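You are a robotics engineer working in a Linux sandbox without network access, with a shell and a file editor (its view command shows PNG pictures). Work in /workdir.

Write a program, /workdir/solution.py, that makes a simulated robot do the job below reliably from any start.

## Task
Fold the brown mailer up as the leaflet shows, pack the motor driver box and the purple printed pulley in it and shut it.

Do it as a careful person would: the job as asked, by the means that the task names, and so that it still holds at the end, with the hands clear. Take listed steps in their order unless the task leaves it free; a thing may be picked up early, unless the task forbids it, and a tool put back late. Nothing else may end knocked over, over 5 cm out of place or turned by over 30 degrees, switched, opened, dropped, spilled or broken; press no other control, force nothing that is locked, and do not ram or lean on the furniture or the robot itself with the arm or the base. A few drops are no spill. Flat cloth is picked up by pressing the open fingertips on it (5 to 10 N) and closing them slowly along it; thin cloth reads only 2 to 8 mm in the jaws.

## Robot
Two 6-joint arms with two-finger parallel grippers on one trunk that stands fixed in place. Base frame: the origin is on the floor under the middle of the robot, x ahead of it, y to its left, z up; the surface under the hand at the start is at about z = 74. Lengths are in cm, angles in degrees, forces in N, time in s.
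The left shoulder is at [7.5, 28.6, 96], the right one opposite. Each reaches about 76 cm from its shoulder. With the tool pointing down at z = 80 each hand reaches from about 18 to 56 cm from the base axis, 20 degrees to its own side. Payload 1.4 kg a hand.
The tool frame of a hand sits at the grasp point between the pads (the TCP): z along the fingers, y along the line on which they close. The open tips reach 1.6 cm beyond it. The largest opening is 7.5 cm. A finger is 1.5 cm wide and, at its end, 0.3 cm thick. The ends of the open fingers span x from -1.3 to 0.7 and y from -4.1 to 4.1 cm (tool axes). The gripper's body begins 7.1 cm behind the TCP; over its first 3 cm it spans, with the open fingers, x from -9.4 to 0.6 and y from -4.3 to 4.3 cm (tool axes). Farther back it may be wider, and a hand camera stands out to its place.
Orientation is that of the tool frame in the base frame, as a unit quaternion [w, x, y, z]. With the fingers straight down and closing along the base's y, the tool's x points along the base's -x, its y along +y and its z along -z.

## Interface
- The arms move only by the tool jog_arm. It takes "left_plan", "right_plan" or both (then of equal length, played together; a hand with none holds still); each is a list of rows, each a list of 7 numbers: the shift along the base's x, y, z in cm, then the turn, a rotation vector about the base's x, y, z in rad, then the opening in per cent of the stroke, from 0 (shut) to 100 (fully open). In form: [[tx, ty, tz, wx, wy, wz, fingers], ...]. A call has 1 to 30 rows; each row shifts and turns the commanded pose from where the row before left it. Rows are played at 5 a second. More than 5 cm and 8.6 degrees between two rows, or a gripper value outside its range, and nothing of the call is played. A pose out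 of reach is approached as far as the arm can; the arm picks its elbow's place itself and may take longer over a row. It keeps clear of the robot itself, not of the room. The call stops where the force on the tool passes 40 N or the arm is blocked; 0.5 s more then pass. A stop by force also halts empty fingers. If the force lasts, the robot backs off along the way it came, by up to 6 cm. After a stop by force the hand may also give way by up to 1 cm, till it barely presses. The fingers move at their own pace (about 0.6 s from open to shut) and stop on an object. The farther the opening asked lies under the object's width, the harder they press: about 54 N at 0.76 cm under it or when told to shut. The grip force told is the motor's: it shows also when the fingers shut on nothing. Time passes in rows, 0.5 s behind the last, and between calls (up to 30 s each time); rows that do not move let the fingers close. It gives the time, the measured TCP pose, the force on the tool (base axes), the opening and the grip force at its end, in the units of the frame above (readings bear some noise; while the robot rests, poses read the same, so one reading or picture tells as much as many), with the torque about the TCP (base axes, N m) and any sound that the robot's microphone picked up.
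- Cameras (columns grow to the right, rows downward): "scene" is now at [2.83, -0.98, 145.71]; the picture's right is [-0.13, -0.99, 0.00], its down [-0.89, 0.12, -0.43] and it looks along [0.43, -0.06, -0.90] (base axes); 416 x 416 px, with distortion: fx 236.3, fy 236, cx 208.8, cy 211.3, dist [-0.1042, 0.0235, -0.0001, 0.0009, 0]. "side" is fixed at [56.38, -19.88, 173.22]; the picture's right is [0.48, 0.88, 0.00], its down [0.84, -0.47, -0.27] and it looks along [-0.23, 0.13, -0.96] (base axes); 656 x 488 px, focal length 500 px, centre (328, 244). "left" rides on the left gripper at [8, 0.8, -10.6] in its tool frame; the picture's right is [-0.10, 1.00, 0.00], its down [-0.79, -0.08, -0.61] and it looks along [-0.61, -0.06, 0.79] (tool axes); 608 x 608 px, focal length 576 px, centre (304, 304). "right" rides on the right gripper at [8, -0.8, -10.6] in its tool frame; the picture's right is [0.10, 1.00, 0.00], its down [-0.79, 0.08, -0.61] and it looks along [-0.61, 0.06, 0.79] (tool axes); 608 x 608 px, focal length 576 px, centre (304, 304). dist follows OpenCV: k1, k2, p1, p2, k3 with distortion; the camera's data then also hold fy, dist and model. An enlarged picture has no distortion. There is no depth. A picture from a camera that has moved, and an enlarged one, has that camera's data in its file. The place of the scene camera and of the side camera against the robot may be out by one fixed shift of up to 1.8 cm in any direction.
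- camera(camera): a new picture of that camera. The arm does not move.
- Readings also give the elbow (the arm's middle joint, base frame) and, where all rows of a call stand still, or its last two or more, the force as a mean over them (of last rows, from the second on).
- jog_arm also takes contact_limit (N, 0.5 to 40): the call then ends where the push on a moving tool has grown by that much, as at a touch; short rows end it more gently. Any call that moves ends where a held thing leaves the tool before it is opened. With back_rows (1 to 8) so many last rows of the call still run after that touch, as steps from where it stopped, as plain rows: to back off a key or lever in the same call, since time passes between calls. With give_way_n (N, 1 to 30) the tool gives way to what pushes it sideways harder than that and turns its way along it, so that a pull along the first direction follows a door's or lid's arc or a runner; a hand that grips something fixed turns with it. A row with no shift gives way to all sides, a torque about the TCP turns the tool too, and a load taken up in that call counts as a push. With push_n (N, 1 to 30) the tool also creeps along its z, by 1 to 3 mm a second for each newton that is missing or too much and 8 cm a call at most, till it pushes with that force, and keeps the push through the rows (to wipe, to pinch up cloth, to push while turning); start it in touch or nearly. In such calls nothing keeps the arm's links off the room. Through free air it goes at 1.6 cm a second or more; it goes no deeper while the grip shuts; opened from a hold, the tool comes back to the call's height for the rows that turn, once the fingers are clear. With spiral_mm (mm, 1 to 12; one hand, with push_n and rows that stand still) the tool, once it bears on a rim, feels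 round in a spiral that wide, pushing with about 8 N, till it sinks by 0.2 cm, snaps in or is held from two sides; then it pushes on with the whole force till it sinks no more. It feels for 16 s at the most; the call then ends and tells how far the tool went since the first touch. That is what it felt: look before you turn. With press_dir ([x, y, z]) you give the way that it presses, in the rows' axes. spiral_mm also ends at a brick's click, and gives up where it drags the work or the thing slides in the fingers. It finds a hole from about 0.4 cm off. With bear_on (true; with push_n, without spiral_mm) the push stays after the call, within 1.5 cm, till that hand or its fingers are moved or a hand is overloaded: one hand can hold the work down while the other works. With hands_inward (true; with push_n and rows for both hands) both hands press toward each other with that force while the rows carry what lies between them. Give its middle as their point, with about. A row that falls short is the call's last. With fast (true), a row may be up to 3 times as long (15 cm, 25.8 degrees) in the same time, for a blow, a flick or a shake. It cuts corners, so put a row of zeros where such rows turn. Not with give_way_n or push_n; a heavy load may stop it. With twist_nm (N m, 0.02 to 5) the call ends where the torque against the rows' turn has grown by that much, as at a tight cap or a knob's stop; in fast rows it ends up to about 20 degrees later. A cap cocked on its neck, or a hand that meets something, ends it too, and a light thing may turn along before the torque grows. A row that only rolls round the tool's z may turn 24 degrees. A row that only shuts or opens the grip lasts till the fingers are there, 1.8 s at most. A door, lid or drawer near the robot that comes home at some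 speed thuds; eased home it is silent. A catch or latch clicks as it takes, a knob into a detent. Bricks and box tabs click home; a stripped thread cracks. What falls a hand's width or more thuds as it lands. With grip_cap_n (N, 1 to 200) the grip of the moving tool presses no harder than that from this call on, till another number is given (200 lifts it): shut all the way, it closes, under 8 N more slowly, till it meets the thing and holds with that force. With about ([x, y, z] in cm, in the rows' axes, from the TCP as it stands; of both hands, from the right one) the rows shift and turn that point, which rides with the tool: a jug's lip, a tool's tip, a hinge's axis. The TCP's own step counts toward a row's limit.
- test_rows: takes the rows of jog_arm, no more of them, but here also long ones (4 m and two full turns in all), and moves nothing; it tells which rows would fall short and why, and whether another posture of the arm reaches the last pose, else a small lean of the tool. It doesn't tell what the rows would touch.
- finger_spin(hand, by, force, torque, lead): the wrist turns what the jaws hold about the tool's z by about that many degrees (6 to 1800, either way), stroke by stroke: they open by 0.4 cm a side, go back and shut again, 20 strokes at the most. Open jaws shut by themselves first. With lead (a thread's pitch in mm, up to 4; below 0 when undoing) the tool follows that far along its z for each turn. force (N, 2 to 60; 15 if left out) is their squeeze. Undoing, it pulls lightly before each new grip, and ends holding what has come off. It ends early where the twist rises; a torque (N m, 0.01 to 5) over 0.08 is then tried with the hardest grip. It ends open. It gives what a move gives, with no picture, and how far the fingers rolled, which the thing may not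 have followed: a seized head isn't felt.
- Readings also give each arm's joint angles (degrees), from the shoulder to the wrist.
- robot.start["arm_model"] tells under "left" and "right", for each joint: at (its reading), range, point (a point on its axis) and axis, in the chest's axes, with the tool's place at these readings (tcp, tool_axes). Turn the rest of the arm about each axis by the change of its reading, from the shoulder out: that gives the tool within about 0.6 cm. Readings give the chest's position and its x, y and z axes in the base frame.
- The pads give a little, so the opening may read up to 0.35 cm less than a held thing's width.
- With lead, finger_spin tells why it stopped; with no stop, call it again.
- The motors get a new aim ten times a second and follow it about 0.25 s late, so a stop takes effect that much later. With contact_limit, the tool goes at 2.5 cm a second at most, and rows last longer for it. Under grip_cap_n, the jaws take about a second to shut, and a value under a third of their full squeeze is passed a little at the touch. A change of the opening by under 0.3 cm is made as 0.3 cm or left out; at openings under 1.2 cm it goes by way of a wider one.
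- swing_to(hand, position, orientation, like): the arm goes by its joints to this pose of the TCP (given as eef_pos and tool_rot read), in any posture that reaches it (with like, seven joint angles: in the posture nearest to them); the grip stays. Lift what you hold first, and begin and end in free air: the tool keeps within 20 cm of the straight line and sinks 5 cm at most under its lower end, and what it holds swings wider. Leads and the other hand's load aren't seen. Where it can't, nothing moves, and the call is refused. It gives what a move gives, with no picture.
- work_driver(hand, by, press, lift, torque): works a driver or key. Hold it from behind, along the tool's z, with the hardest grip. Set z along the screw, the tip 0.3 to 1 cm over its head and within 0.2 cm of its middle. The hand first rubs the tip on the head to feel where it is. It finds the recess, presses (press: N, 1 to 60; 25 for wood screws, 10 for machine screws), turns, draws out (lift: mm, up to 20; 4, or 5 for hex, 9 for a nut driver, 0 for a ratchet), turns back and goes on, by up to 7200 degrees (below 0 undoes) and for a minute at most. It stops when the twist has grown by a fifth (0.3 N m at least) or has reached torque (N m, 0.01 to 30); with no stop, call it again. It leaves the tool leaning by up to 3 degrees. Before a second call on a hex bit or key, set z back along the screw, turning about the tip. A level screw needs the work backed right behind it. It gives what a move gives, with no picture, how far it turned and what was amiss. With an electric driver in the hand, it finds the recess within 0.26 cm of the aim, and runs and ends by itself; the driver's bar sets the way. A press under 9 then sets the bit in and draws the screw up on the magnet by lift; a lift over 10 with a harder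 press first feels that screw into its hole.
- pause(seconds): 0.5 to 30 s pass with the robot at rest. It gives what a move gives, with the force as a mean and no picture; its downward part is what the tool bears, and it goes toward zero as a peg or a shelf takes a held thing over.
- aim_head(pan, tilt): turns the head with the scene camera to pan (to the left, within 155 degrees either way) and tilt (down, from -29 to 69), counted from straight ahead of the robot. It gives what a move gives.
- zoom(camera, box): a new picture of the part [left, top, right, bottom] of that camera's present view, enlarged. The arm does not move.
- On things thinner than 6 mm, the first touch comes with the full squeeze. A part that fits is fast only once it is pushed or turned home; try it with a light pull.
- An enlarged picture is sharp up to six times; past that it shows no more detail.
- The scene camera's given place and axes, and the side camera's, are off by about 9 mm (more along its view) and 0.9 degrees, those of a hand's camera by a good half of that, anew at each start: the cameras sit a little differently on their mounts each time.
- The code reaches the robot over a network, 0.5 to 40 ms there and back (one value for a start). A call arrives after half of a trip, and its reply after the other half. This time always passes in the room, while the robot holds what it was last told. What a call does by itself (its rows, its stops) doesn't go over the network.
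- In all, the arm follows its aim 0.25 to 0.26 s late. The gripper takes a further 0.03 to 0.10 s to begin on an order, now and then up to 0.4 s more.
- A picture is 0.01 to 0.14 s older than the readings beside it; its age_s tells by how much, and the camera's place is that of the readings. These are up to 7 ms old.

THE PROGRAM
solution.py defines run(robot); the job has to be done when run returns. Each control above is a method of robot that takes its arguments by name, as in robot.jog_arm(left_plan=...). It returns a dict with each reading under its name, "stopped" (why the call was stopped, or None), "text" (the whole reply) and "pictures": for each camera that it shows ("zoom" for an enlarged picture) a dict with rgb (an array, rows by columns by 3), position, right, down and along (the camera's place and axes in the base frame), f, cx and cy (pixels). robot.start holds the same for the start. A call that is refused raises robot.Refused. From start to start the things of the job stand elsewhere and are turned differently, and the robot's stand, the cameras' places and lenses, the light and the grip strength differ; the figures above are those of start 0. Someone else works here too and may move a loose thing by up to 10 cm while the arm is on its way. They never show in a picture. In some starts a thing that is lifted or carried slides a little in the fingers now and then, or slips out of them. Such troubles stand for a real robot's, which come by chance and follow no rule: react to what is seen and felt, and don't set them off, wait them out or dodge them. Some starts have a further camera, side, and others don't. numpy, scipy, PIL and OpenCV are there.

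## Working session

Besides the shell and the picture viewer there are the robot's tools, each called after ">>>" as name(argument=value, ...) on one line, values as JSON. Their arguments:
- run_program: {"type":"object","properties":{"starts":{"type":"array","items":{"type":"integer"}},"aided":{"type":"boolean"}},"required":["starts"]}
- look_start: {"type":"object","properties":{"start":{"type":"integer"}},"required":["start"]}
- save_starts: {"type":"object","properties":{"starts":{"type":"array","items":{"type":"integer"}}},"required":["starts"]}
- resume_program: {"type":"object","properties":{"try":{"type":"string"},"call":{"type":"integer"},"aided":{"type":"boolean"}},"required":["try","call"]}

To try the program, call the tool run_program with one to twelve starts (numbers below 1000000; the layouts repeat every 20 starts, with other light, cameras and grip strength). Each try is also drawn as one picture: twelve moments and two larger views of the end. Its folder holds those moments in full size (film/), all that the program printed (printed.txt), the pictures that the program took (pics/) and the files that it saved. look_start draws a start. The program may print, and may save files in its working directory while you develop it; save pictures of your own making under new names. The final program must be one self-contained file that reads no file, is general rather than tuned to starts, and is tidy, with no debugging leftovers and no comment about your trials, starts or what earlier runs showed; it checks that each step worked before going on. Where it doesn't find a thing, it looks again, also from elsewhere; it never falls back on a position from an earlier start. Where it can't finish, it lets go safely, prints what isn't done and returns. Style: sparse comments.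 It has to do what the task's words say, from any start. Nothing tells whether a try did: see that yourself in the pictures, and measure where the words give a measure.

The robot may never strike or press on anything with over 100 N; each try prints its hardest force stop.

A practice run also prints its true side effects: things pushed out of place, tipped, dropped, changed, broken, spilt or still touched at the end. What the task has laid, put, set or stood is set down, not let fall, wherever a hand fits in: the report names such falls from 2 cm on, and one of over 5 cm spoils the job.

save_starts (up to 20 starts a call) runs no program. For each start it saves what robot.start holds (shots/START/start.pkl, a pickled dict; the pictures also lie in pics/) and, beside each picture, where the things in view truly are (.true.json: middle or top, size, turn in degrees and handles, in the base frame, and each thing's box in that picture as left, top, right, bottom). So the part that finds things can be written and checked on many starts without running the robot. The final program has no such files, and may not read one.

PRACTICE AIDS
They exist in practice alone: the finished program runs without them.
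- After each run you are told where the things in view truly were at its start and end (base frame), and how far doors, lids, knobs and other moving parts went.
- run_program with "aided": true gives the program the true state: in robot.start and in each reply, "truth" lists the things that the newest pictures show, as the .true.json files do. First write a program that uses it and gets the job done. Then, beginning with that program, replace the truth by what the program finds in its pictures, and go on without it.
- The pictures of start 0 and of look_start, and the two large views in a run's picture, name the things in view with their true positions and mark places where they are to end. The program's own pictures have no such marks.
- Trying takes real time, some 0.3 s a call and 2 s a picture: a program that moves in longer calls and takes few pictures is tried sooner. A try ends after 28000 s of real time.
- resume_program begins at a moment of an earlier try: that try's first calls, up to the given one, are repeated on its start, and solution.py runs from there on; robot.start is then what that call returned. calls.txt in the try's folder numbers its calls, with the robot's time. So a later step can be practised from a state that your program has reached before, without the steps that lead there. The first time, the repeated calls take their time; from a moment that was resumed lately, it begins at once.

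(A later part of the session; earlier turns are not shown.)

```bash
cd /workdir; cat src/core.py src/card.py
```

```text
import copy
from collections import namedtuple

import cv2
import numpy as np
from scipy.optimize import least_squares
from scipy.spatial.transform import Rotation

LEFT, RIGHT = 1, -1
NAME = {LEFT: "left", RIGHT: "right"}
X, Y, Z = np.eye(3)
MIRROR = np.diag([1.0, -1.0, 1.0])
OPEN = 7.5
TABLE = 74.0
STIFFNESS = np.array([80.0, 75, 80, 15, 11, 11])

Pose = namedtuple("Pose", "p R gap")


class Failed(Exception):
    pass


def vec(*a):
    return np.array(a, float)


def rot(axis, degrees):
    return cv2.Rodrigues(axis * np.radians(degrees))[0]


def turn_between(a, b):
    return Rotation.from_matrix(b @ a.T).as_rotvec()


def cos(degrees):
    return np.cos(np.radians(degrees))


def sin(degrees):
    return np.sin(np.radians(degrees))


def tool(heading=0, tilt=0, pitch=0):
    """Fingers down, their slanted side toward `heading`; the wrist leans to the +y finger (tilt) and to the camera (pitch)."""
    return rot(Z, heading) @ rot(X, -tilt) @ rot(Y, -pitch) @ np.diag([-1.0, 1.0, -1.0])


def blend(a, b, t):
    R = Rotation.from_rotvec(turn_between(a.R, b.R) * t).as_matrix() @ a.R
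    return Pose(a.p + (b.p - a.p) * t, R, a.gap + (b.gap - a.gap) * t)


def shifted(pose, by):
    return pose._replace(p=pose.p + by)


def carried(pose, frame):
    return Pose(frame.p + frame.R @ pose.p, frame.R @ pose.R, pose.gap)


def relative(pose, frame):
    return Pose(frame.R.T @ (pose.p - frame.p), frame.R.T @ pose.R, pose.gap)


def mirrored(pose):
    return Pose(MIRROR @ pose.p, MIRROR @ pose.R @ MIRROR, pose.gap)


def joints(side, pose):
    """The joint angles that reach a pose (as the right arm's), and how far it lies beyond the arm's length."""
    p, R, _ = mirrored(pose) if side == LEFT else pose
    w = p - R @ vec(4.42, 0, 16.63) - vec(6, -30, 96)
    q1 = np.degrees(np.arctan2(w[1], w[0]))
    R1 = rot(Z, q1)
    z = R1.T @ R[:, 2]
    b = np.degrees(np.arctan2(z[0], z[2])) % 360
    q5 = 90 - np.degrees(np.arcsin(z[1]))
    w = R1.T @ w - vec(2 + 7.4 * sin(b), 0, 7.4 * cos(b))
    upper, fore = 26.4, np.hypot(24.5, 6)
    c = (w @ w - upper ** 2 - fore ** 2) / (2 * upper * fore)
    e = np.arccos(np.clip(c, -1, 1))
    q2 = np.degrees(np.arctan2(w[0], w[2]) - np.arctan2(fore * np.sin(e), upper + fore * np.cos(e)))
    q3 = np.degrees(e + np.arctan2(6, 24.5))
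    M = (R1 @ rot(Y, b) @ rot(X, q5 - 90)).T @ R
    return vec(q1, q2, q3, b - q2 - q3, q5, np.degrees(np.arctan2(M[1, 0], M[0, 0]))), max(abs(c) - 1, 0)


def joint_room(side, pose):
    """Degrees left to the nearest joint limit at this pose; negative where it is out of reach."""
    q, beyond = joints(side, pose)
    return min((q - vec(-148, -88, 14, -88, 2, -118)).min(), (vec(173, 118, 175, 88, 178, 118) - q).min()) - 100 * beyond


def stand_room(side, pose):
    """Centimetres left between the hand and the robot's stand."""
    balls = np.array([(9, 0.8 * side, -11.4, 3.2), (0, pose.gap / 2, 1.6, 2.5), (0, -pose.gap / 2, 1.6, 2.5), (-4.4, 0, -16.6, 4)]
                     + [(x, y, z, 5.7) for x in (-6.5, -2.1) for y in (-2.8, 2.8) for z in (-7.1, -10)])
    off = (balls[:, :3] @ pose.R.T + pose.p)[:, ::2] - (14.9, 84.8)
    return (np.linalg.norm(np.maximum(off, 0), axis=1) + np.minimum(off.max(1), 0) - balls[:, 3]).min()


def chain(q):
    """The right arm at these angles: the tool's pose, and each joint's place and axis."""
    R, p, places, axes = np.eye(3), vec(6, -30, 96), [], []
    for angle, axis, link in zip(q - vec(0, 0, 0, 0, 90, 0), (Z, Y, Y, Y, X, Z),
                                 ((2, 0, 0), (0, 0, 26.4), (-6, 0, 24.5), (0, 0, 7.4), (0, 0, 0), (4.42, 0, 16.63))):
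        places.append(p)
        axes.append(R @ axis)
        R = R @ rot(axis, angle)
        p = p + R @ vec(*link)
    return Pose(p, R, 0.0), np.array(places), np.array(axes)


def weight_torques(q):
    hand, at, axes = chain(q)
    masses = vec(0, 1.3, 1.0, 0.45, 0.4, 0.7)
    centres = np.array([at[0], *(at[1:4] + at[2:5]) / 2, at[4] + hand.R @ vec(0, 0, 4), at[4] + hand.R @ vec(3, 0, 9)])
    return vec(*(np.cross(centres[j:] - at[j], -0.0981 * masses[j:, None] * Z).sum(0) @ axes[j] for j in range(6)))


def pushing(side, pose, force):
    """The aim at which the soft joints make the fingertips, standing at `pose`, push with this force."""
    hand, at, axes = chain(q := joints(side, pose)[0])
    force = MIRROR @ force if side == LEFT else force
    torques = np.einsum("ij,ij->i", np.cross(hand.p + 1.6 * hand.R[:, 2] - at, force), axes) / 100
    bent = chain(q + np.degrees(torques / STIFFNESS))[0]
    if side == LEFT:
        hand, bent = mirrored(hand), mirrored(bent)
    return Pose(pose.p + bent.p - hand.p, bent.R @ hand.R.T @ pose.R, pose.gap)


class ArmError:
    """How a hand's true pose differs from its reading: the joints' offsets, their sag, and the world frame's own error."""

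    def __init__(self, side, offsets=np.zeros(6), sag=np.zeros(6), frame=np.zeros(4)):
        self.side, self.offsets, self.sag, self.frame = side, offsets, sag, frame

    def true(self, reading, q=None, torques=None):
        q = joints(self.side, reading)[0] if q is None else q
        torques = weight_torques(q) if torques is None else torques
        plain, bent = chain(q)[0], chain(q + self.offsets + self.sag * torques)[0]
        if self.side == LEFT:
            plain, bent = mirrored(plain), mirrored(bent)
        G = rot(Z, self.frame[3])
        p = G @ (reading.p + bent.p - plain.p - 35 * X) + 35 * X + self.frame[:3]
        return Pose(p, G @ bent.R @ plain.R.T @ reading.R, reading.gap)

    def reading(self, pose):
        guess = pose
        for _ in range(3):
            got = self.true(guess)
            guess = Pose(guess.p + pose.p - got.p, pose.R @ got.R.T @ guess.R, pose.gap)
        return guess


class Place:
    """A frame on the table: u ahead, v to the left. Poses are written for the left hand and mirrored for the right."""

    def __init__(self, x, y, yaw):
        self.origin, self.yaw, self.R = vec(x, y, TABLE), yaw, rot(Z, yaw)

    def point(self, u, v, z=0.0):
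        return self.origin + self.R @ vec(u, v, z)

    def local(self, p):
        return self.R.T @ (p - self.origin)

    def pose(self, side, at, R, gap=0.0, ref=(0, 0, 1.6), force=None):
        """The pose that puts the tool's point `ref` at `at`, pushing with `force`."""
        pose = Pose(vec(*at) - R @ vec(*ref), R, gap)
        p, R, _ = mirrored(pose) if side == RIGHT else pose
        pose = Pose(self.origin + self.R @ p, self.R @ R, gap)
        return pose if force is None else pushing(side, pose, self.R @ (vec(*force) * vec(1, side, 1)))


class Arms:
    """Moves the hands in true poses; `sent` is the same aim as the motors count it."""

    def __init__(self, robot):
        self.robot, self.now = robot, robot.start
        self.sent = {side: self.reading(side) for side in NAME}
        self.set_errors({side: ArmError(side) for side in NAME})

    def set_errors(self, errors):
        self.error = errors
        self.aim = {side: errors[side].true(self.sent[side]) for side in NAME}

    def reading(self, side):
        w, x, y, z = self.now[NAME[side] + "_tool_rot"]
        R = Rotation.from_quat([x, y, z, w]).as_matrix()
        return Pose(vec(*self.now[NAME[side] + "_eef_pos"]), R, self.now[NAME[side] + "_width"])

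    def read(self, side):
        return self.error[side].true(self.reading(side))

    def lag(self, side):
        return self.read(side).p - self.aim[side].p

    def move(self, goals, step=4.0, turn=7.5, rest=0, **options):
        """Takes each hand through its poses; False if the arm stopped or fell short."""
        goals = {side: [g] if isinstance(g, Pose) else list(g) for side, g in goals.items()}
        paths = {side: [self.aim[side]] for side in goals}
        for k in range(max(map(len, goals.values()))):
            legs = {side: (paths[side][-1], g[min(k, len(g) - 1)]) for side, g in goals.items()}
            need = max(max(np.linalg.norm(b.p - a.p) / step, np.degrees(np.linalg.norm(turn_between(a.R, b.R))) / turn)
                       for a, b in legs.values())
            n = max(1, int(np.ceil(need - 1e-6)))
            for side, (a, b) in legs.items():
                paths[side] += [blend(a, b, i / n) for i in range(1, n + 1)]
        paths = {side: path[1:] + [path[-1]] * rest for side, path in paths.items()}
        return all(self.play({side: path[i:i + 30] for side, path in paths.items()}, options)
                   for i in range(0, len(next(iter(paths.values()))), 30))

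    def play(self, paths, options):
        sent = {side: [self.sent[side]] + [self.error[side].reading(p) for p in path] for side, path in paths.items()}
        plans = {NAME[side] + "_plan": [[*map(float, b.p - a.p), *map(float, turn_between(a.R, b.R)),
                                         float(np.clip(100 * b.gap / OPEN, 0, 100))] for a, b in zip(path, path[1:])]
                 for side, path in sent.items()}
        self.now = self.robot.jog_arm(**plans, **options)
        done = not self.now["stopped"] and "out of reach" not in self.now["text"]
        for side, path in paths.items():
            self.aim[side], self.sent[side] = path[-1], sent[side][-1]
        if not done:
            self.start_afresh(*(NAME if self.now["stopped"] else paths))
        return done

    def start_afresh(self, *sides):
        """After a stop the motors aim at where the hands are."""
        for side in sides:
            self.sent[side] = self.reading(side)._replace(gap=self.sent[side].gap)
            self.aim[side] = self.error[side].true(self.sent[side])

    def grip(self, side, gap, rest=2, **options):
        return self.move({side: self.aim[side]._replace(gap=gap)}, rest=rest, **options)

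    def travel(self, goals, height=12.0):
        """Up, across and down to each pose."""
        paths = {}
        for side, goal in goals.items():
            z, here = max(TABLE + height, goal.p[2]), self.aim[side]
            paths[side] = [here._replace(p=vec(*here.p[:2], max(here.p[2], z))), goal._replace(p=vec(*goal.p[:2], z)), goal]
        return self.move(paths, step=4.4)
from core import *

THICK = 0.28
WALL_U, SIDE_V, EAR_V, WING_V = 5.39, 9.33, 9.0, 8.2
HEIGHT, LID_U, TUCK_U, TOP_V, INNER_V, EDGE_V = 5.88, 11.28, 21.73, 15.21, 15.87, 21.38


def blank_panels():
    """name: (parent, a point of its crease, the way it extends from there, outline), all in the flat blank."""
    def both(half):
        return half + [(u, -v) for u, v in half[::-1]]

    def across(half):
        return half + [(-u, v) for u, v in half[::-1]]

    notch = [(-11.23 + 1.12 * cos(a), 1.12 * sin(a)) for a in (15, 45, 70, 90)]
    corner = [(24.9 + 2.2 * sin(a), 5.5 + 2.2 * cos(a)) for a in (0, 30, 60, 90)]
    ear = [(5.71, 9.0), (5.71, 13.4), (6.1, 13.82), (9.47, 13.82), (10.87, 11.38), (11.05, 9.0)]
    wing = [(11.58, 8.2), (11.72, 8.97), (12.05, 9.7), (12.68, 10.62), (13.6, 11.5), (16.0, 13.1), (19.35, 13.1), (21.1, 8.2)]
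    panels = {"base": (None, (WALL_U, 0), (-1, 0), both([(-WALL_U, SIDE_V), (WALL_U, SIDE_V)])),
              "front": ("base", (-WALL_U, 0), (-1, 0), both(notch + [(-11.23, EAR_V), (-WALL_U, EAR_V)])),
              "back": ("base", (WALL_U, 0), (1, 0), both([(WALL_U, EAR_V), (LID_U, EAR_V)])),
              "lid": ("back", (LID_U, 0), (1, 0), both([(LID_U, WING_V), (TUCK_U, WING_V)])),
              "tuck": ("lid", (TUCK_U, 0), (1, 0), both([(TUCK_U, 7.7)] + corner))}
    for s in NAME:
        for name, parent, v, outline in (
                ("front ear", "front", EAR_V, [(-u, v) for u, v in ear]), ("back ear", "back", EAR_V, ear),
                ("wing", "lid", WING_V, wing),
                ("outer", "base", SIDE_V, across([(WALL_U, SIDE_V), (5.53, 9.83), (5.53, TOP_V)])),
                ("top", ("outer", s), TOP_V, across([(5.09, TOP_V), (5.07, INNER_V)])),
                ("inner", ("top", s), INNER_V, across([(5.07, INNER_V), (4.76, EDGE_V), (3.95, EDGE_V), (3.7, 21.62),
                                                       (1.95, 21.62), (1.7, EDGE_V)]))):
            panels[name, s] = (parent, (0, s * v), (0, s), [(u, s * v) for u, v in outline])
    return panels


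PANELS = blank_panels()
SLOTS = [[(a * u, s * v) for u, v in ((1.67, 8.34), (3.97, 8.34), (3.97, 8.85), (1.67, 8.85))] for a in (1, -1) for s in NAME]


def inside(outline, uv):
    a = np.array(outline)
    b = np.roll(a, -1, 0)
    u, v = uv[:, :1], uv[:, 1:2]
    crossing = a[:, 0] + (v - a[:, 1]) * (b[:, 0] - a[:, 0]) / (b[:, 1] - a[:, 1] + 1e-12)
    return (((a[:, 1] > v) != (b[:, 1] > v)) & (u < crossing)).sum(1) % 2 == 1


def rim_points():
    """Points along the panels' rims: panel, place, outward normal, and the panel beyond (-1 at a cut edge)."""
    rows = []
    loops = [(i, p[3]) for i, p in enumerate(PANELS.values())] + [(0, slot) for slot in SLOTS]
    for k, (i, loop) in enumerate(loops):
        for a, b in zip(np.array(loop), np.roll(loop, -1, 0)):
            length = np.linalg.norm(b - a)
            normal = vec(b[1] - a[1], a[0] - b[0]) / length
            if inside(loop, ((a + b) / 2 + 0.02 * normal)[None])[0] != (k >= len(PANELS)):
                normal = -normal
            n = int(np.ceil(length / 0.6))
            rows += [[i, *(a + (b - a) * (j + 0.5) / n), *normal] for j in range(n)]
    rows = np.array(rows)
    beyond = np.full(len(rows), -1)
    probe = rows[:, 1:3] + 0.03 * rows[:, 3:5]
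    for i, panel in enumerate(PANELS.values()):
        beyond[inside(panel[3], probe) & (rows[:, 0] != i)] = i
    return rows[:, 0].astype(int), rows[:, 1:3], rows[:, 3:5], beyond


RIM_PANEL, RIM_AT, RIM_OUT, RIM_BEYOND = rim_points()


class Card:
    """The mailer as it stands: its place on the table and the angle of each crease."""

    def __init__(self, x, y, yaw, angles=None):
        self.place, self.angles = Place(x, y, yaw), {name: (angles or {}).get(name, 0.0) for name in PANELS}
        raised = THICK / 2 + 2 * WALL_U * max(0, -sin(self.angles["base"]))
        frames = {None: (self.place.R, self.place.origin + raised * Z)}
        for name, (parent, at, out, _) in PANELS.items():
            R, t = frames[parent]
            turn = rot(vec(out[1], -out[0], 0), self.angles[name])
            frames[name] = (R @ turn, t + R @ (vec(*at, 0) - turn @ vec(*at, 0)))
        self.R, self.t = (np.array([frames[name][k] for name in PANELS]) for k in (0, 1))

    def changed(self, by=(0, 0, 0), angles=None):
        x, y = self.place.origin[:2]
        return Card(x + by[0], y + by[1], self.place.yaw + by[2], {**self.angles, **(angles or {})})

    def bent(self, *pairs):
        return self.changed(angles=dict(pairs))

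    def frame(self, panel):
        i = list(PANELS).index(panel)
        return Pose(self.t[i], self.R[i], 0.0)

    def pose(self, panel, side, at, R, gap=0.0, ref=(0, 0, 1.6)):
        """A hand's pose on a panel, written as for the left hand on the flat blank."""
        pose = Pose(vec(*at) - R @ vec(*ref), R, gap)
        return carried(mirrored(pose) if side == RIGHT else pose, self.frame(panel))

    def points(self, panel, uvz):
        return np.einsum("nij,nj->ni", self.R[panel], uvz) + self.t[panel]

    def outlines(self):
        return [np.array(panel[3]) @ R[:, :2].T + t for panel, R, t in zip(PANELS.values(), self.R, self.t)]

    def hits(self, eye, points):
        """For each ray from the eye through a point, and each panel: how far along the ray it is met (inf if not)."""
        out = np.full((len(points), len(PANELS)), np.inf)
        for i, panel in enumerate(PANELS.values()):
            o, d = (eye - self.t[i]) @ self.R[i], (points - eye) @ self.R[i]
            along = -o[2] / (d[:, 2] + 1e-12)
            met = inside(panel[3], o[:2] + d[:, :2] * along[:, None]) & (along > 0)
            out[met, i] = along[met]
        return out
```

```bash
cd /workdir; cat src/job.py src/fold.py src/sides.py src/pack.py
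```

```text
from eyes import *

FLOOR = Place(0, 0, 0)
TIP = (0, 0, 1.6)
SURVEY = [((-2, 14, 16), (0, 0, -15)), ((-2, 14, 8), (0, 15, -10)), ((-2, 16, 5), (0, 45, 0)), ((0, 12, 12), (-45, 0, 0)),
          ((0, 8, 10), (-90, 0, 10)), ((0, 8, 6), (-90, 0, 30)), ((-5, 4, 8), (-90, -20, 0)), ((0, 0, 14), (-120, 0, -10)),
          ((0, -4, 12), (-90, 0, 10)), ((6, 10, 12), (-30, 20, 10)), ((10, 10, 6), (0, 20, 20)), ((3, 16, 11), (-50, 30, -5))]


class Job:
    def __init__(self, robot):
        self.robot = robot
        self.arms = Arms(robot)
        self.eyes = Eyes(robot, self.arms)
        self.card = None

    def at(self, side, at, angles, gap=0.0, ref=TIP, force=None):
        return self.card.place.pose(side, at, tool(*angles), gap, ref, force)

    def tip(self, side, ref=TIP):
        """Where a point of the hand is, in the mailer's frame and as for the left hand."""
        pose, mirror = self.arms.read(side), vec(1, side, 1)
        return self.card.place.local(pose.p + pose.R @ (vec(*ref) * mirror)) * mirror

    def both(self, goals, step=1.5, turn=6.0, **options):
        if not self.arms.move(goals, step, turn, **options):
            raise Failed("an arm was stopped: " + (self.arms.now["stopped"] or "out of reach"))

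    def go(self, side, *poses, **options):
        self.both({side: poses}, **options)

    def travel(self, side, pose, height=12.0):
        if not self.arms.travel({side: pose}, height):
            raise Failed("an arm was stopped on its way")

    def park(self, *sides):
        self.arms.travel({side: FLOOR.pose(side, (27, 40, 18), tool(), OPEN) for side in sides or NAME}, 18)

    def find_blank(self):
        for pan, tilt in ((0, 62), (20, 55), (-20, 55)):
            self.eyes.turn_head(pan, tilt)
            card, match = locate(self.eyes.scene(vec(42, pan / 2, TABLE), 48), Card(38, 0, 0), 35, range(-180, 180, 3))
            view = self.eyes.scene(card.place.point(7, 0), 27)
            x, _ = fit(lambda x: [(view, card.changed(x))], np.zeros(3), (1, 1, 3), (2.0, 1.2, 0.8))
            card = card.changed(x)
            views = [self.eyes.scene(card.place.point(*uv), 15) for uv in ((0, 11), (0, -11), (16, 0))]
            error, quality = fit(lambda x: [(v.moved(x[:3], x[3:]), card) for v in views], np.zeros(6),
                                 [1.5] * 3 + [0.02] * 3, (1.0, 0.6, 0.4, 0.25, 0.2))
            note("blank", card.place.origin, card.place.yaw, match, quality, error[:3], np.degrees(error[3:]))
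            if match > 0.5 and quality > 0.6:
                self.eyes.head_error, self.card = error, card
                return
        raise Failed("the flat mailer was not found")

    def sight_hand(self, side):
        """Looks at the blank with one hand's camera from many postures."""
        shots = []
        self.eyes.mounts.pop(side, None)
        for at, angles in SURVEY:
            pose = self.card.place.pose(side, at, tool(*angles), OPEN)
            if joint_room(side, pose) > 3:
                (self.arms.move if shots else self.arms.travel)({side: pose})
                shots.append((self.arms.reading(side), self.eyes.hand(side)))
        self.park(side)
        reading, view = shots[0]
        mount = self.eyes.mounts[side] = camera_mount(side, view, reading, np.max([v.light for _, v in shots], 0))
        fitted = [(reading, *aligned(view, self.card)) for reading, view in shots]
        note("mount", mount[0], vec(*[q for *_, q in fitted]))
        return [Sighting(side, reading, view, self.card, mount) for reading, view, quality in fitted if quality > 0.5]

    def calibrate(self):
        self.park()
        for _ in range(3):
            self.find_blank()
            sightings = self.sight_hand(LEFT) + self.sight_hand(RIGHT)
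            arms, misses = fit_arms(sightings)
            note("misses", misses, arms[LEFT][0].frame, "sag", arms[LEFT][0].sag, arms[RIGHT][0].sag)
            if all(sum(s.side == side and miss < 0.5 for s, miss in zip(sightings, misses)) >= 5 for side in NAME):
                return self.adopt(arms)
        raise Failed("the hands' cameras don't agree with the arms")

    def adopt(self, arms):
        """Takes over the arms' errors, and moves the head's picture of the world onto the arms' frame."""
        frame, eyes = arms[LEFT][0].frame, self.eyes
        back, head = rot(Z, -frame[3]), vec(*eyes.head["position"])

        def moved(p):
            return back @ (p - 35 * X - vec(*frame[:2], 0)) + 35 * X

        self.card = Card(*moved(self.card.place.origin)[:2], self.card.place.yaw - frame[3])
        eyes.head_error = np.r_[moved(head + eyes.head_error[:3]) - head,
                                turn_between(np.eye(3), back @ cv2.Rodrigues(eyes.head_error[3:])[0])]
        self.arms.set_errors({side: ArmError(side, e.offsets, e.sag, frame * vec(0, 0, 1, 0)) for side, (e, _) in arms.items()})
        for side, (_, turn) in arms.items():
            eyes.mounts[side] = (eyes.mounts[side][0], eyes.mounts[side][1] @ cv2.Rodrigues(turn)[0].T)
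from job import *

WORK_X = 33.5


class Folding(Job):
    def pressing(self, side, u, v, z=0.0, force=(0, 0, 0), gap=OPEN, place=None):
        return (place or self.card.place).pose(side, (u, v, THICK + z), tool(-90, 0, 35), gap, (0.6, 0, 1.6), force)

    def hold(self, side, u, v, force=16, gap=OPEN):
        """Presses the blank on the table with the open fingertips."""
        self.travel(side, self.pressing(side, u, v, 2, gap=gap), 8)
        self.go(side, self.pressing(side, u, v, gap=gap), self.pressing(side, u, v, 0, (0, 0, -force), gap), step=1.0)

    def release(self, *sides):
        here = {side: self.arms.read(side)._replace(gap=self.arms.aim[side].gap) for side in sides}
        self.both({side: [pose, shifted(pose, 4 * Z)] for side, pose in here.items()})

    def square_up(self):
        """Drags the blank under both hands till it lies straight and within reach."""
        for _ in range(4):
            self.look()
            place = self.card.place
            goal = Place(np.clip(place.origin[0], 23.5, WORK_X), self.lane, 0)
            way = goal.origin - place.origin
            if abs(place.yaw) < 7 and abs(way[0]) < 1.5 and abs(way[1]) < 4:
                return
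            for side in NAME:
                self.hold(side, 6, 11, 10, 3.5)
            paths = {side: [] for side in NAME}
            for side in NAME:
                pull = goal.point(6, 11 * side) - place.point(6, 11 * side)
                pull = 4 * pull / max(np.linalg.norm(pull), 2) * vec(1, side, 1)
                for k in (0.33, 0.67, 1):
                    on_way = Place(*(place.origin + k * way)[:2], (1 - k) * place.yaw)
                    paths[side].append(self.pressing(side, 6, 11, 0, pull - 10 * Z, 3.5, on_way))
            self.both(paths, step=1.2, turn=3)
            self.card = self.card.changed((*way[:2], -place.yaw))
            self.release(*NAME)
            self.park()
        raise Failed("the blank could not be laid straight")

    def pry_wing(self, push=13):
        """Lifts the wing's edge off the table by the friction of one fingertip."""
        ref = (0, 3, 1.6)

        def pose(out, z, push=0, down=0):
            return self.at(self.lead, (17.7, 13.1 + out, z), (0, 15, 0), 6, ref, (0, -push, -down))

        self.travel(self.lead, pose(1.5, 2), 8)
        self.go(self.lead, pose(1.3, 0, 0, 3), pose(0, 0, push, 3), step=0.6)
        floor, z = self.tip(self.lead, ref)[2], 1.4
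        for _ in range(6):
            self.go(self.lead, pose(0, z, push), step=0.4)
            height = self.tip(self.lead, ref)[2] - floor
            if height > 2.6:
                break
            z += np.clip(0.6 * (2.8 - height), 0.3, 0.8)
        self.go(self.lead, pose(1.3, height), step=0.8)

    def on_wing(self, back, lid, base=0.0, wing=38.0, gap=0.0, steep=0.0, out=0.0, card=None):
        """The grip on the right wing when the base, the back wall and the lid slope so against the table."""
        card = (card or self.card).bent(("base", base), ("back", back + base), ("lid", lid - back), (("wing", self.lead), wing))
        return card.pose(("wing", self.lead), self.lead, (17.8, 10.8, 0), tool(0, 90, -steep), gap, (0, 0, out))

    def pinch_wing(self):
        def pose(v, z, gap, force=None):
            return self.at(self.lead, (17.8, v, z), (0, 42, 0), gap, (0, gap / 2 + 0.3, 1.6), force)

        self.travel(self.lead, pose(14.7, 2, 5), 4)
        self.go(self.lead, pose(14.4, 0.1, 5, (0, 0, -2)), pose(11.5, 0.1, 5, (0, -1, -1)), pose(9.6, 0.3, 4), step=0.8)
        self.go(self.lead, pose(9.4, 0.5, 2), pose(9.2, 0.6, 1), step=1.0, rest=2)
        self.go(self.lead, self.on_wing(0, 0, wing=48), rest=4)

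    def take_wing(self):
        self.lead = LEFT if self.lane > 0 else RIGHT
        self.hold(-self.lead, 16.5, 5, 24)
        self.look()
        self.pry_wing()
        self.release(-self.lead)
        self.hold(-self.lead, 2.8, 2, gap=2.5)
        self.look()
        self.pinch_wing()

    def slide_to_work(self):
        side = self.lead
        self.go(side, *(self.on_wing(t, t, wing=e) for t, e in ((15, 45), (30, 42), (48, 40))), self.on_wing(78, 78, steep=22))
        self.go(side, self.on_wing(45, 45, steep=10), step=2.5)
        self.release(-side)
        self.go(-side, self.pressing(-side, 3, 20, 8), step=4)
        start, goal = self.card, Card(WORK_X, self.lane, 0)
        way = np.r_[(goal.place.origin - start.place.origin)[:2], -start.place.yaw]
        self.go(side, *(self.on_wing(45, 45, steep=10, card=start.changed(way * k)) for k in (0.5, 1)), turn=4)
        self.card = goal
        self.go(side, self.on_wing(33, 33, wing=28, steep=10))
        self.go(side, self.on_wing(33, 33, wing=28, steep=10, gap=4), rest=2)
        self.go(side, self.on_wing(33, 33, wing=28, steep=10, gap=4, out=6), step=2.5)
        self.look()

    def crease_back(self):
        side = self.lead

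        def pose(angle, radius, v, behind, angles, force=0.0):
            at = (WALL_U + radius * cos(angle) + behind * sin(angle), v, THICK / 2 + radius * sin(angle) - behind * cos(angle))
            return self.at(side, at, angles, force=(0, 0, -force))

        self.hold(-side, 0, 19)
        self.look()
        rest = self.card.angles["back"]
        self.go(side, pose(rest, 18, 17, 3.5, (0, 50, 20)), step=4)
        self.go(side, pose(rest, 18, 5.2, 3.5, (0, 50, 20)), pose(50, 18.3, 5.2, 2.5, (0, 50, 15)), pose(70, 18.5, 5.2, 1.5, (0, 48, 10)),
                pose(90, 18, 5.2, 0.7, (0, 45, 0)), step=2.5)
        self.go(side, pose(105, 16, 5, 0.5, (0, 40, 0)), pose(122, 13, 5, 0.3, (0, 38, 0)), step=2)
        self.go(side, pose(130, 11, 5, 0.2, (-45, 20, 15)), pose(134, 8, 4, 0.2, (-90, 0, 20)), pose(137, 5.4, 3, 0.2, (-90, 0, 20)), turn=7.5)
        for angle, force in ((145, 8), (151, 13), (155, 16), (157, 19), (158, 22), (159, 26), (160, 30)):
            self.go(side, pose(angle, 5.4, 3, 0.14, (-90, 0, 20), force), step=1.0, rest=1)
            u, _, z = self.tip(side)
            note("   est", np.degrees(np.arctan2(z - 0.2, u - WALL_U)))
            if np.degrees(np.arctan2(z - 0.2, u - WALL_U)) > 159:
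                break
        self.go(side, pose(150, 5.4, 3, 0.14, (-90, 0, 20)), pose(135, 7, 4, 0.5, (-90, 0, 20)), pose(128, 11, 5, 0.5, (-45, 20, 15)),
                pose(115, 15, 5, 1, (0, 40, 0)), pose(95, 17, 5, 2, (0, 42, 0)), pose(80, 18, 5, 3, (0, 45, 0)), pose(80, 18, 17, 3, (0, 45, 0)),
                step=2.5, turn=7.5)
        self.release(-side)
        self.park(-side)
        self.look()

    def on_front(self, side, front, base=0.0, gap=0.0, out=0.0, aside=0.0, force=0.0):
        card = self.card.bent(("base", base), ("front", front))
        return pushing(side, card.pose("front", side, (-6.7, 5.6, -aside), rot(Y, -90) @ tool(-90, 0, 28), gap, (0, 0, 1.6 + out)), -force * Z)

    def raise_front(self):
        side, other, angles = self.lead, -self.lead, self.card.angles
        back, lid, wing = angles["back"], angles["back"] + angles["lid"], angles["wing", side]

        def grip(back, base=0.0, wing=30.0, **options):
            return self.on_wing(back, back - 3, base, wing, steep=45, **options)

        self.go(side, self.on_wing(back, lid, 0, wing, 6, 45, 7), step=4)
        self.go(side, self.on_wing(back, lid, 0, wing, 6, 45), step=2)
        self.go(side, self.on_wing(back, lid, 0, wing, 0, 45), rest=4)
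        self.go(side, grip(66, 15, 35), grip(50, 32, 40), step=2)
        self.look()
        self.travel(other, self.on_front(other, 33, 32, OPEN, 7, 1.2), 18)
        self.go(other, self.on_front(other, 33, 32, OPEN, 0, 1.2), step=2)
        self.go(other, self.on_front(other, 33, 32, 3, 0, 0.5), self.on_front(other, 33, 32), rest=4)
        steps = ((18, 60, 66), (0, 92, 87))
        self.both({other: [self.on_front(other, front, base) for base, front, _ in steps],
                   side: [grip(back, base) for base, _, back in steps]}, turn=5)
        self.go(other, self.on_front(other, 89, force=6))
        self.look()
        self.go(side, grip(89, wing=0), grip(92, wing=-20))
        self.go(side, grip(87, wing=0))
        self.go(side, grip(87, wing=0, gap=4), rest=2)
        self.go(side, grip(87, wing=0, gap=4, out=7), step=3)
        self.look()
from fold import *

BOX_X = 36.5


class Sides(Folding):
    def steady(self, roll=0.0, force=6):
        """Sets the box on the table, or lifts its far side, with the hand that holds it."""
        side, place = self.holder, self.stand
        pose = carried(self.grip, Pose(place.origin, place.R, 0.0))
        pivot, turn = place.point(0, side * SIDE_V), rot(place.R[:, 0], -side * roll)
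        self.go(side, pushing(side, Pose(pivot + turn @ (pose.p - pivot), turn @ pose.R, 0.0), -force * Z), turn=4)

    def set_box(self):
        side = self.holder = -self.lead
        wall = Card(0, 0, 0, {"front": 89})
        pose = wall.pose("front", side, (-6.7, self.tip(side)[1], 0), rot(Y, -90) @ tool(-90, 0, 28))
        self.grip, self.stand = shifted(pose, -TABLE * Z), Place(BOX_X, self.lane, 0)
        self.steady(force=1)
        self.steady()
        self.card = Card(BOX_X, self.lane, 0, self.card.angles)
        self.look()

    def behind_ear(self, side, wall, angle, angles, shift=(0, 0, 0)):
        ear, u = (wall + " ear", side), WALL_U + 1.7
        frame = self.card.bent((ear, angle)).frame(ear)
        at = self.card.place.local(frame.p + frame.R @ vec(-u if wall == "front" else u, side * (EAR_V + 3.8), -0.5))
        return self.at(side, at * vec(1, side, 1) + shift, angles)

    def sweep_ear(self, side, wall, angles, way):
        def pose(angle, shift=(0, 0, 0)):
            return self.behind_ear(side, wall, angle, angles, shift)

        self.travel(side, pose(way[0], (0, 6, 3)), 7)
        self.go(side, pose(way[0]), step=2.5)
        self.go(side, *map(pose, way[1:-1]), step=2)
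        self.go(side, pose(way[-1]), step=1.0, rest=1)
        self.go(side, *(pose(angle) for angle in (120, 85) if angle < way[-1]), pose(70, (0, 3, 4)), step=2.5)

    def ears(self, side):
        self.sweep_ear(side, "back", (0, 58, 8), (-55, -10, 30, 65, 95))
        self.sweep_ear(side, "back", (-90, -28, 31), (25, 70, 105, 135, 170))
        self.sweep_ear(side, "front", (-90, 0, 35), (-25, 10, 45, 80, 110, 135, 166))
        self.go(side, self.at(side, (-1, 24, 9), (0, 45, 15)), step=4, turn=7.5)
        self.look()

    def nudge_back(self, side):
        def pose(u, v):
            return self.at(side, (u, v, 13), (0, 52, 2))

        self.go(side, pose(0, 20), pose(9.5, 19), pose(9.5, 6), step=3)
        self.go(side, pose(4.6, 6), step=1, rest=1)
        self.go(side, pose(9.5, 6), pose(9.5, 19), pose(0, 22), step=3)
        self.look()

    def beside(self, side, v, z, tilt, pitch, gap=0.0, force=None):
        """Across a side wall; v and z place the inner finger's tip."""
        return self.at(side, (-0.5, v, z), (0, tilt, pitch), gap, (0, -gap / 2, 1.6), force)

    def raise_side(self, side):
        def behind(angle, tilt, pitch):
            return self.beside(side, SIDE_V + 10.8 * cos(angle) + 0.5 * sin(angle), 0.14 + 10.8 * sin(angle) - 0.5 * cos(angle), tilt, pitch)

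        self.go(side, self.beside(side, 23.5, 2.5, 52, 5), step=3)
        self.steady(roll=12, force=0)
        self.go(side, self.beside(side, 23, 0.5, 52, 5), self.beside(side, 19.8, 0.5, 52, 5))
        self.steady()
        self.look()
        self.go(side, behind(20, 55, 5), behind(40, 50, 10))
        self.go(side, behind(52, 45, 16), behind(65, 38, 22))
        self.go(side, behind(78, 30, 26), behind(90, 20, 26), step=1.2)
        self.look()

    def knead(self, side, pose, turn=6.0, rest=0):
        """A move that goes on when the card snaps out of the grip."""
        goals = {side: pose, -side: self.arms.aim[-side]}
        if not self.arms.move(goals, 1.0, turn, rest):
            self.arms.move(goals, 1.0, turn, rest)
        self.go(side, pose)

    def roll_side(self, side):
        """The inner finger rolls the inner wall over and down while the outer finger backs the outer wall."""
        def over(angle, gap):
            return self.beside(side, SIDE_V - 5 * sin(angle) + 0.2 * cos(angle), 6 + 5 * cos(angle) + 0.2 * sin(angle), 20, 26, gap)

        def down(angle, tilt):
            v, z = 8.67 - 4.3 * cos(angle) - 0.14 * sin(angle), 6 - 4.3 * sin(angle)
            return self.beside(side, v, z, tilt, 26, (9.5 - v) / cos(tilt) + (6 - z) * max(0, -sin(tilt)))

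        def astride(z, tilt, gap):
            return self.beside(side, 9.47 - gap * cos(tilt) - (6 - z) * sin(tilt), z, tilt, 26, gap)

        self.go(side, over(10, 1), over(35, 5.8), over(60, 5.8), over(85, 5.8), step=0.8)
        self.go(side, down(10, 15), down(30, 5), down(50, -5), step=0.8)
        self.go(side, shifted(down(62, -12), -0.8 * Z), step=0.8, rest=1)
        z = self.tip(side)[2] - 0.2
        self.go(side, astride(z, -12, 3.0), step=0.8)
        self.knead(side, astride(z + 0.3, -12, 1.25), rest=3)
        self.knead(side, astride(z - 0.6, -5, 1.25), turn=0.8)
        self.knead(side, astride(z - 1.2, 3, 1.25), turn=0.8)
        self.go(side, self.beside(side, 7, 1.8, 0, 26, 4), rest=1)
        self.go(side, self.beside(side, 7, 9, 0, 26, 4), step=3)
        self.look()

    def seat_side(self, side):
        def pose(z, force=0):
            return self.at(side, (-0.8, 8.8, z), (-90, 0, 12), 3.0, force=(0, 0, -force))

        self.go(side, pose(9), step=3, turn=7.5)
        self.go(side, pose(6.3), step=1.5)
        for force in (10, 18):
            self.go(side, pose(6.1, force), step=1.0, rest=1)
        self.go(side, pose(6.3), pose(9))
        self.look()

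    def change_hands(self):
        """The free hand takes the box by its finished side wall, and the other lets go of the front wall."""
        side, other = -self.holder, self.holder
        self.go(side, self.beside(side, 7, 9, 0, 26, 4), step=3, turn=7.5)
        self.go(side, self.beside(side, 7, 2.5, 0, 26, 4), step=2)
        self.go(side, self.beside(side, 9, 2.5, 0, 26), rest=5, grip_cap_n=30)
        self.holder, self.stand = side, self.card.place
        self.grip = relative(self.arms.aim[side], Pose(self.stand.origin, self.stand.R, 0.0))
        here = self.arms.read(other)
        self.go(other, here._replace(gap=0.0))
        self.go(other, here._replace(gap=2.5), rest=2)
        self.go(other, shifted(here._replace(gap=2.5), 9 * Z), step=3)
        self.steady()
        self.go(other, self.at(other, (-2, 22, 10), (-45, 20, 20)), step=4, turn=7.5)
        self.look()
from sides import *

Kind = namedtuple("Kind", "name side length width height v")
DRIVER = Kind("motor driver box", LEFT, 8.0, 4.8, 1.8, 3.0)
PULLEY = Kind("purple printed pulley", RIGHT, 4.9, 4.9, 1.7, 4.4)
GRASP_Z = 0.45


class Packing(Sides):
    def let_go_of_box(self):
        side = self.holder
        self.steady(force=0)
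        self.arms.grip(side, 3.5, grip_cap_n=200)
        self.go(side, shifted(self.arms.aim[side], 8 * Z), step=3)
        self.go(side, self.at(side, (-3, 24, 12), (-45, 0, 10), OPEN), step=4)

    def grasp_for(self, kind, place):
        """The most upright grasp across the thing that the arm can reach, and its lean."""
        side, options = kind.side, []
        for turn in range(-180, 180, 180 if kind is DRIVER else 15):
            for pitch in (0, 10, -10, 20):
                pose = Place(*place.origin[:2], place.yaw + turn).pose(side, (0, 0, GRASP_Z), tool(-90, 0, pitch), OPEN)
                room = min(joint_room(side, pose), joint_room(side, shifted(pose, 9 * Z)))
                options.append((min(room, 12) - 0.2 * abs(pitch) - 0.02 * abs(joints(side, pose)[0][5]), pose, pitch))
        return max(options, key=lambda option: option[0])[1:]

    def pick(self, kind):
        side = kind.side
        pose, pitch = self.grasp_for(kind, self.find(kind))
        self.travel(side, shifted(pose, 5 * Z), 9)
        self.go(side, pose, step=2)
        self.arms.grip(side, 0.0, rest=7, grip_cap_n=14)
        self.go(side, shifted(self.arms.aim[side], 2.5 * Z))
        return pitch

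    def put(self, kind, pitch):
        side = kind.side

        def pose(u, v, z, gap=0.0):
            return self.at(side, (u, v, GRASP_Z + z), (-90, 0, pitch), gap)

        self.go(side, pose(-1, 19, 2.5), step=3, turn=7.5)
        self.look()
        self.go(side, pose(-1, 17, 7.8), pose(-0.8, kind.v, 7.8), step=2.5)
        self.go(side, pose(-0.2, kind.v, 2), step=2)
        self.go(side, pose(-0.2, kind.v, 0.1), step=0.6, rest=1)
        self.go(side, pose(-0.2, kind.v, 0.1, kind.width + 0.9), rest=2, grip_cap_n=200)
        self.go(side, pose(-0.5, kind.v, 8.5, kind.width + 0.9), pose(-2, 22, 11, kind.width + 0.9), step=3)
        self.look()

    def pack(self, kind):
        self.put(kind, self.pick(kind))
```

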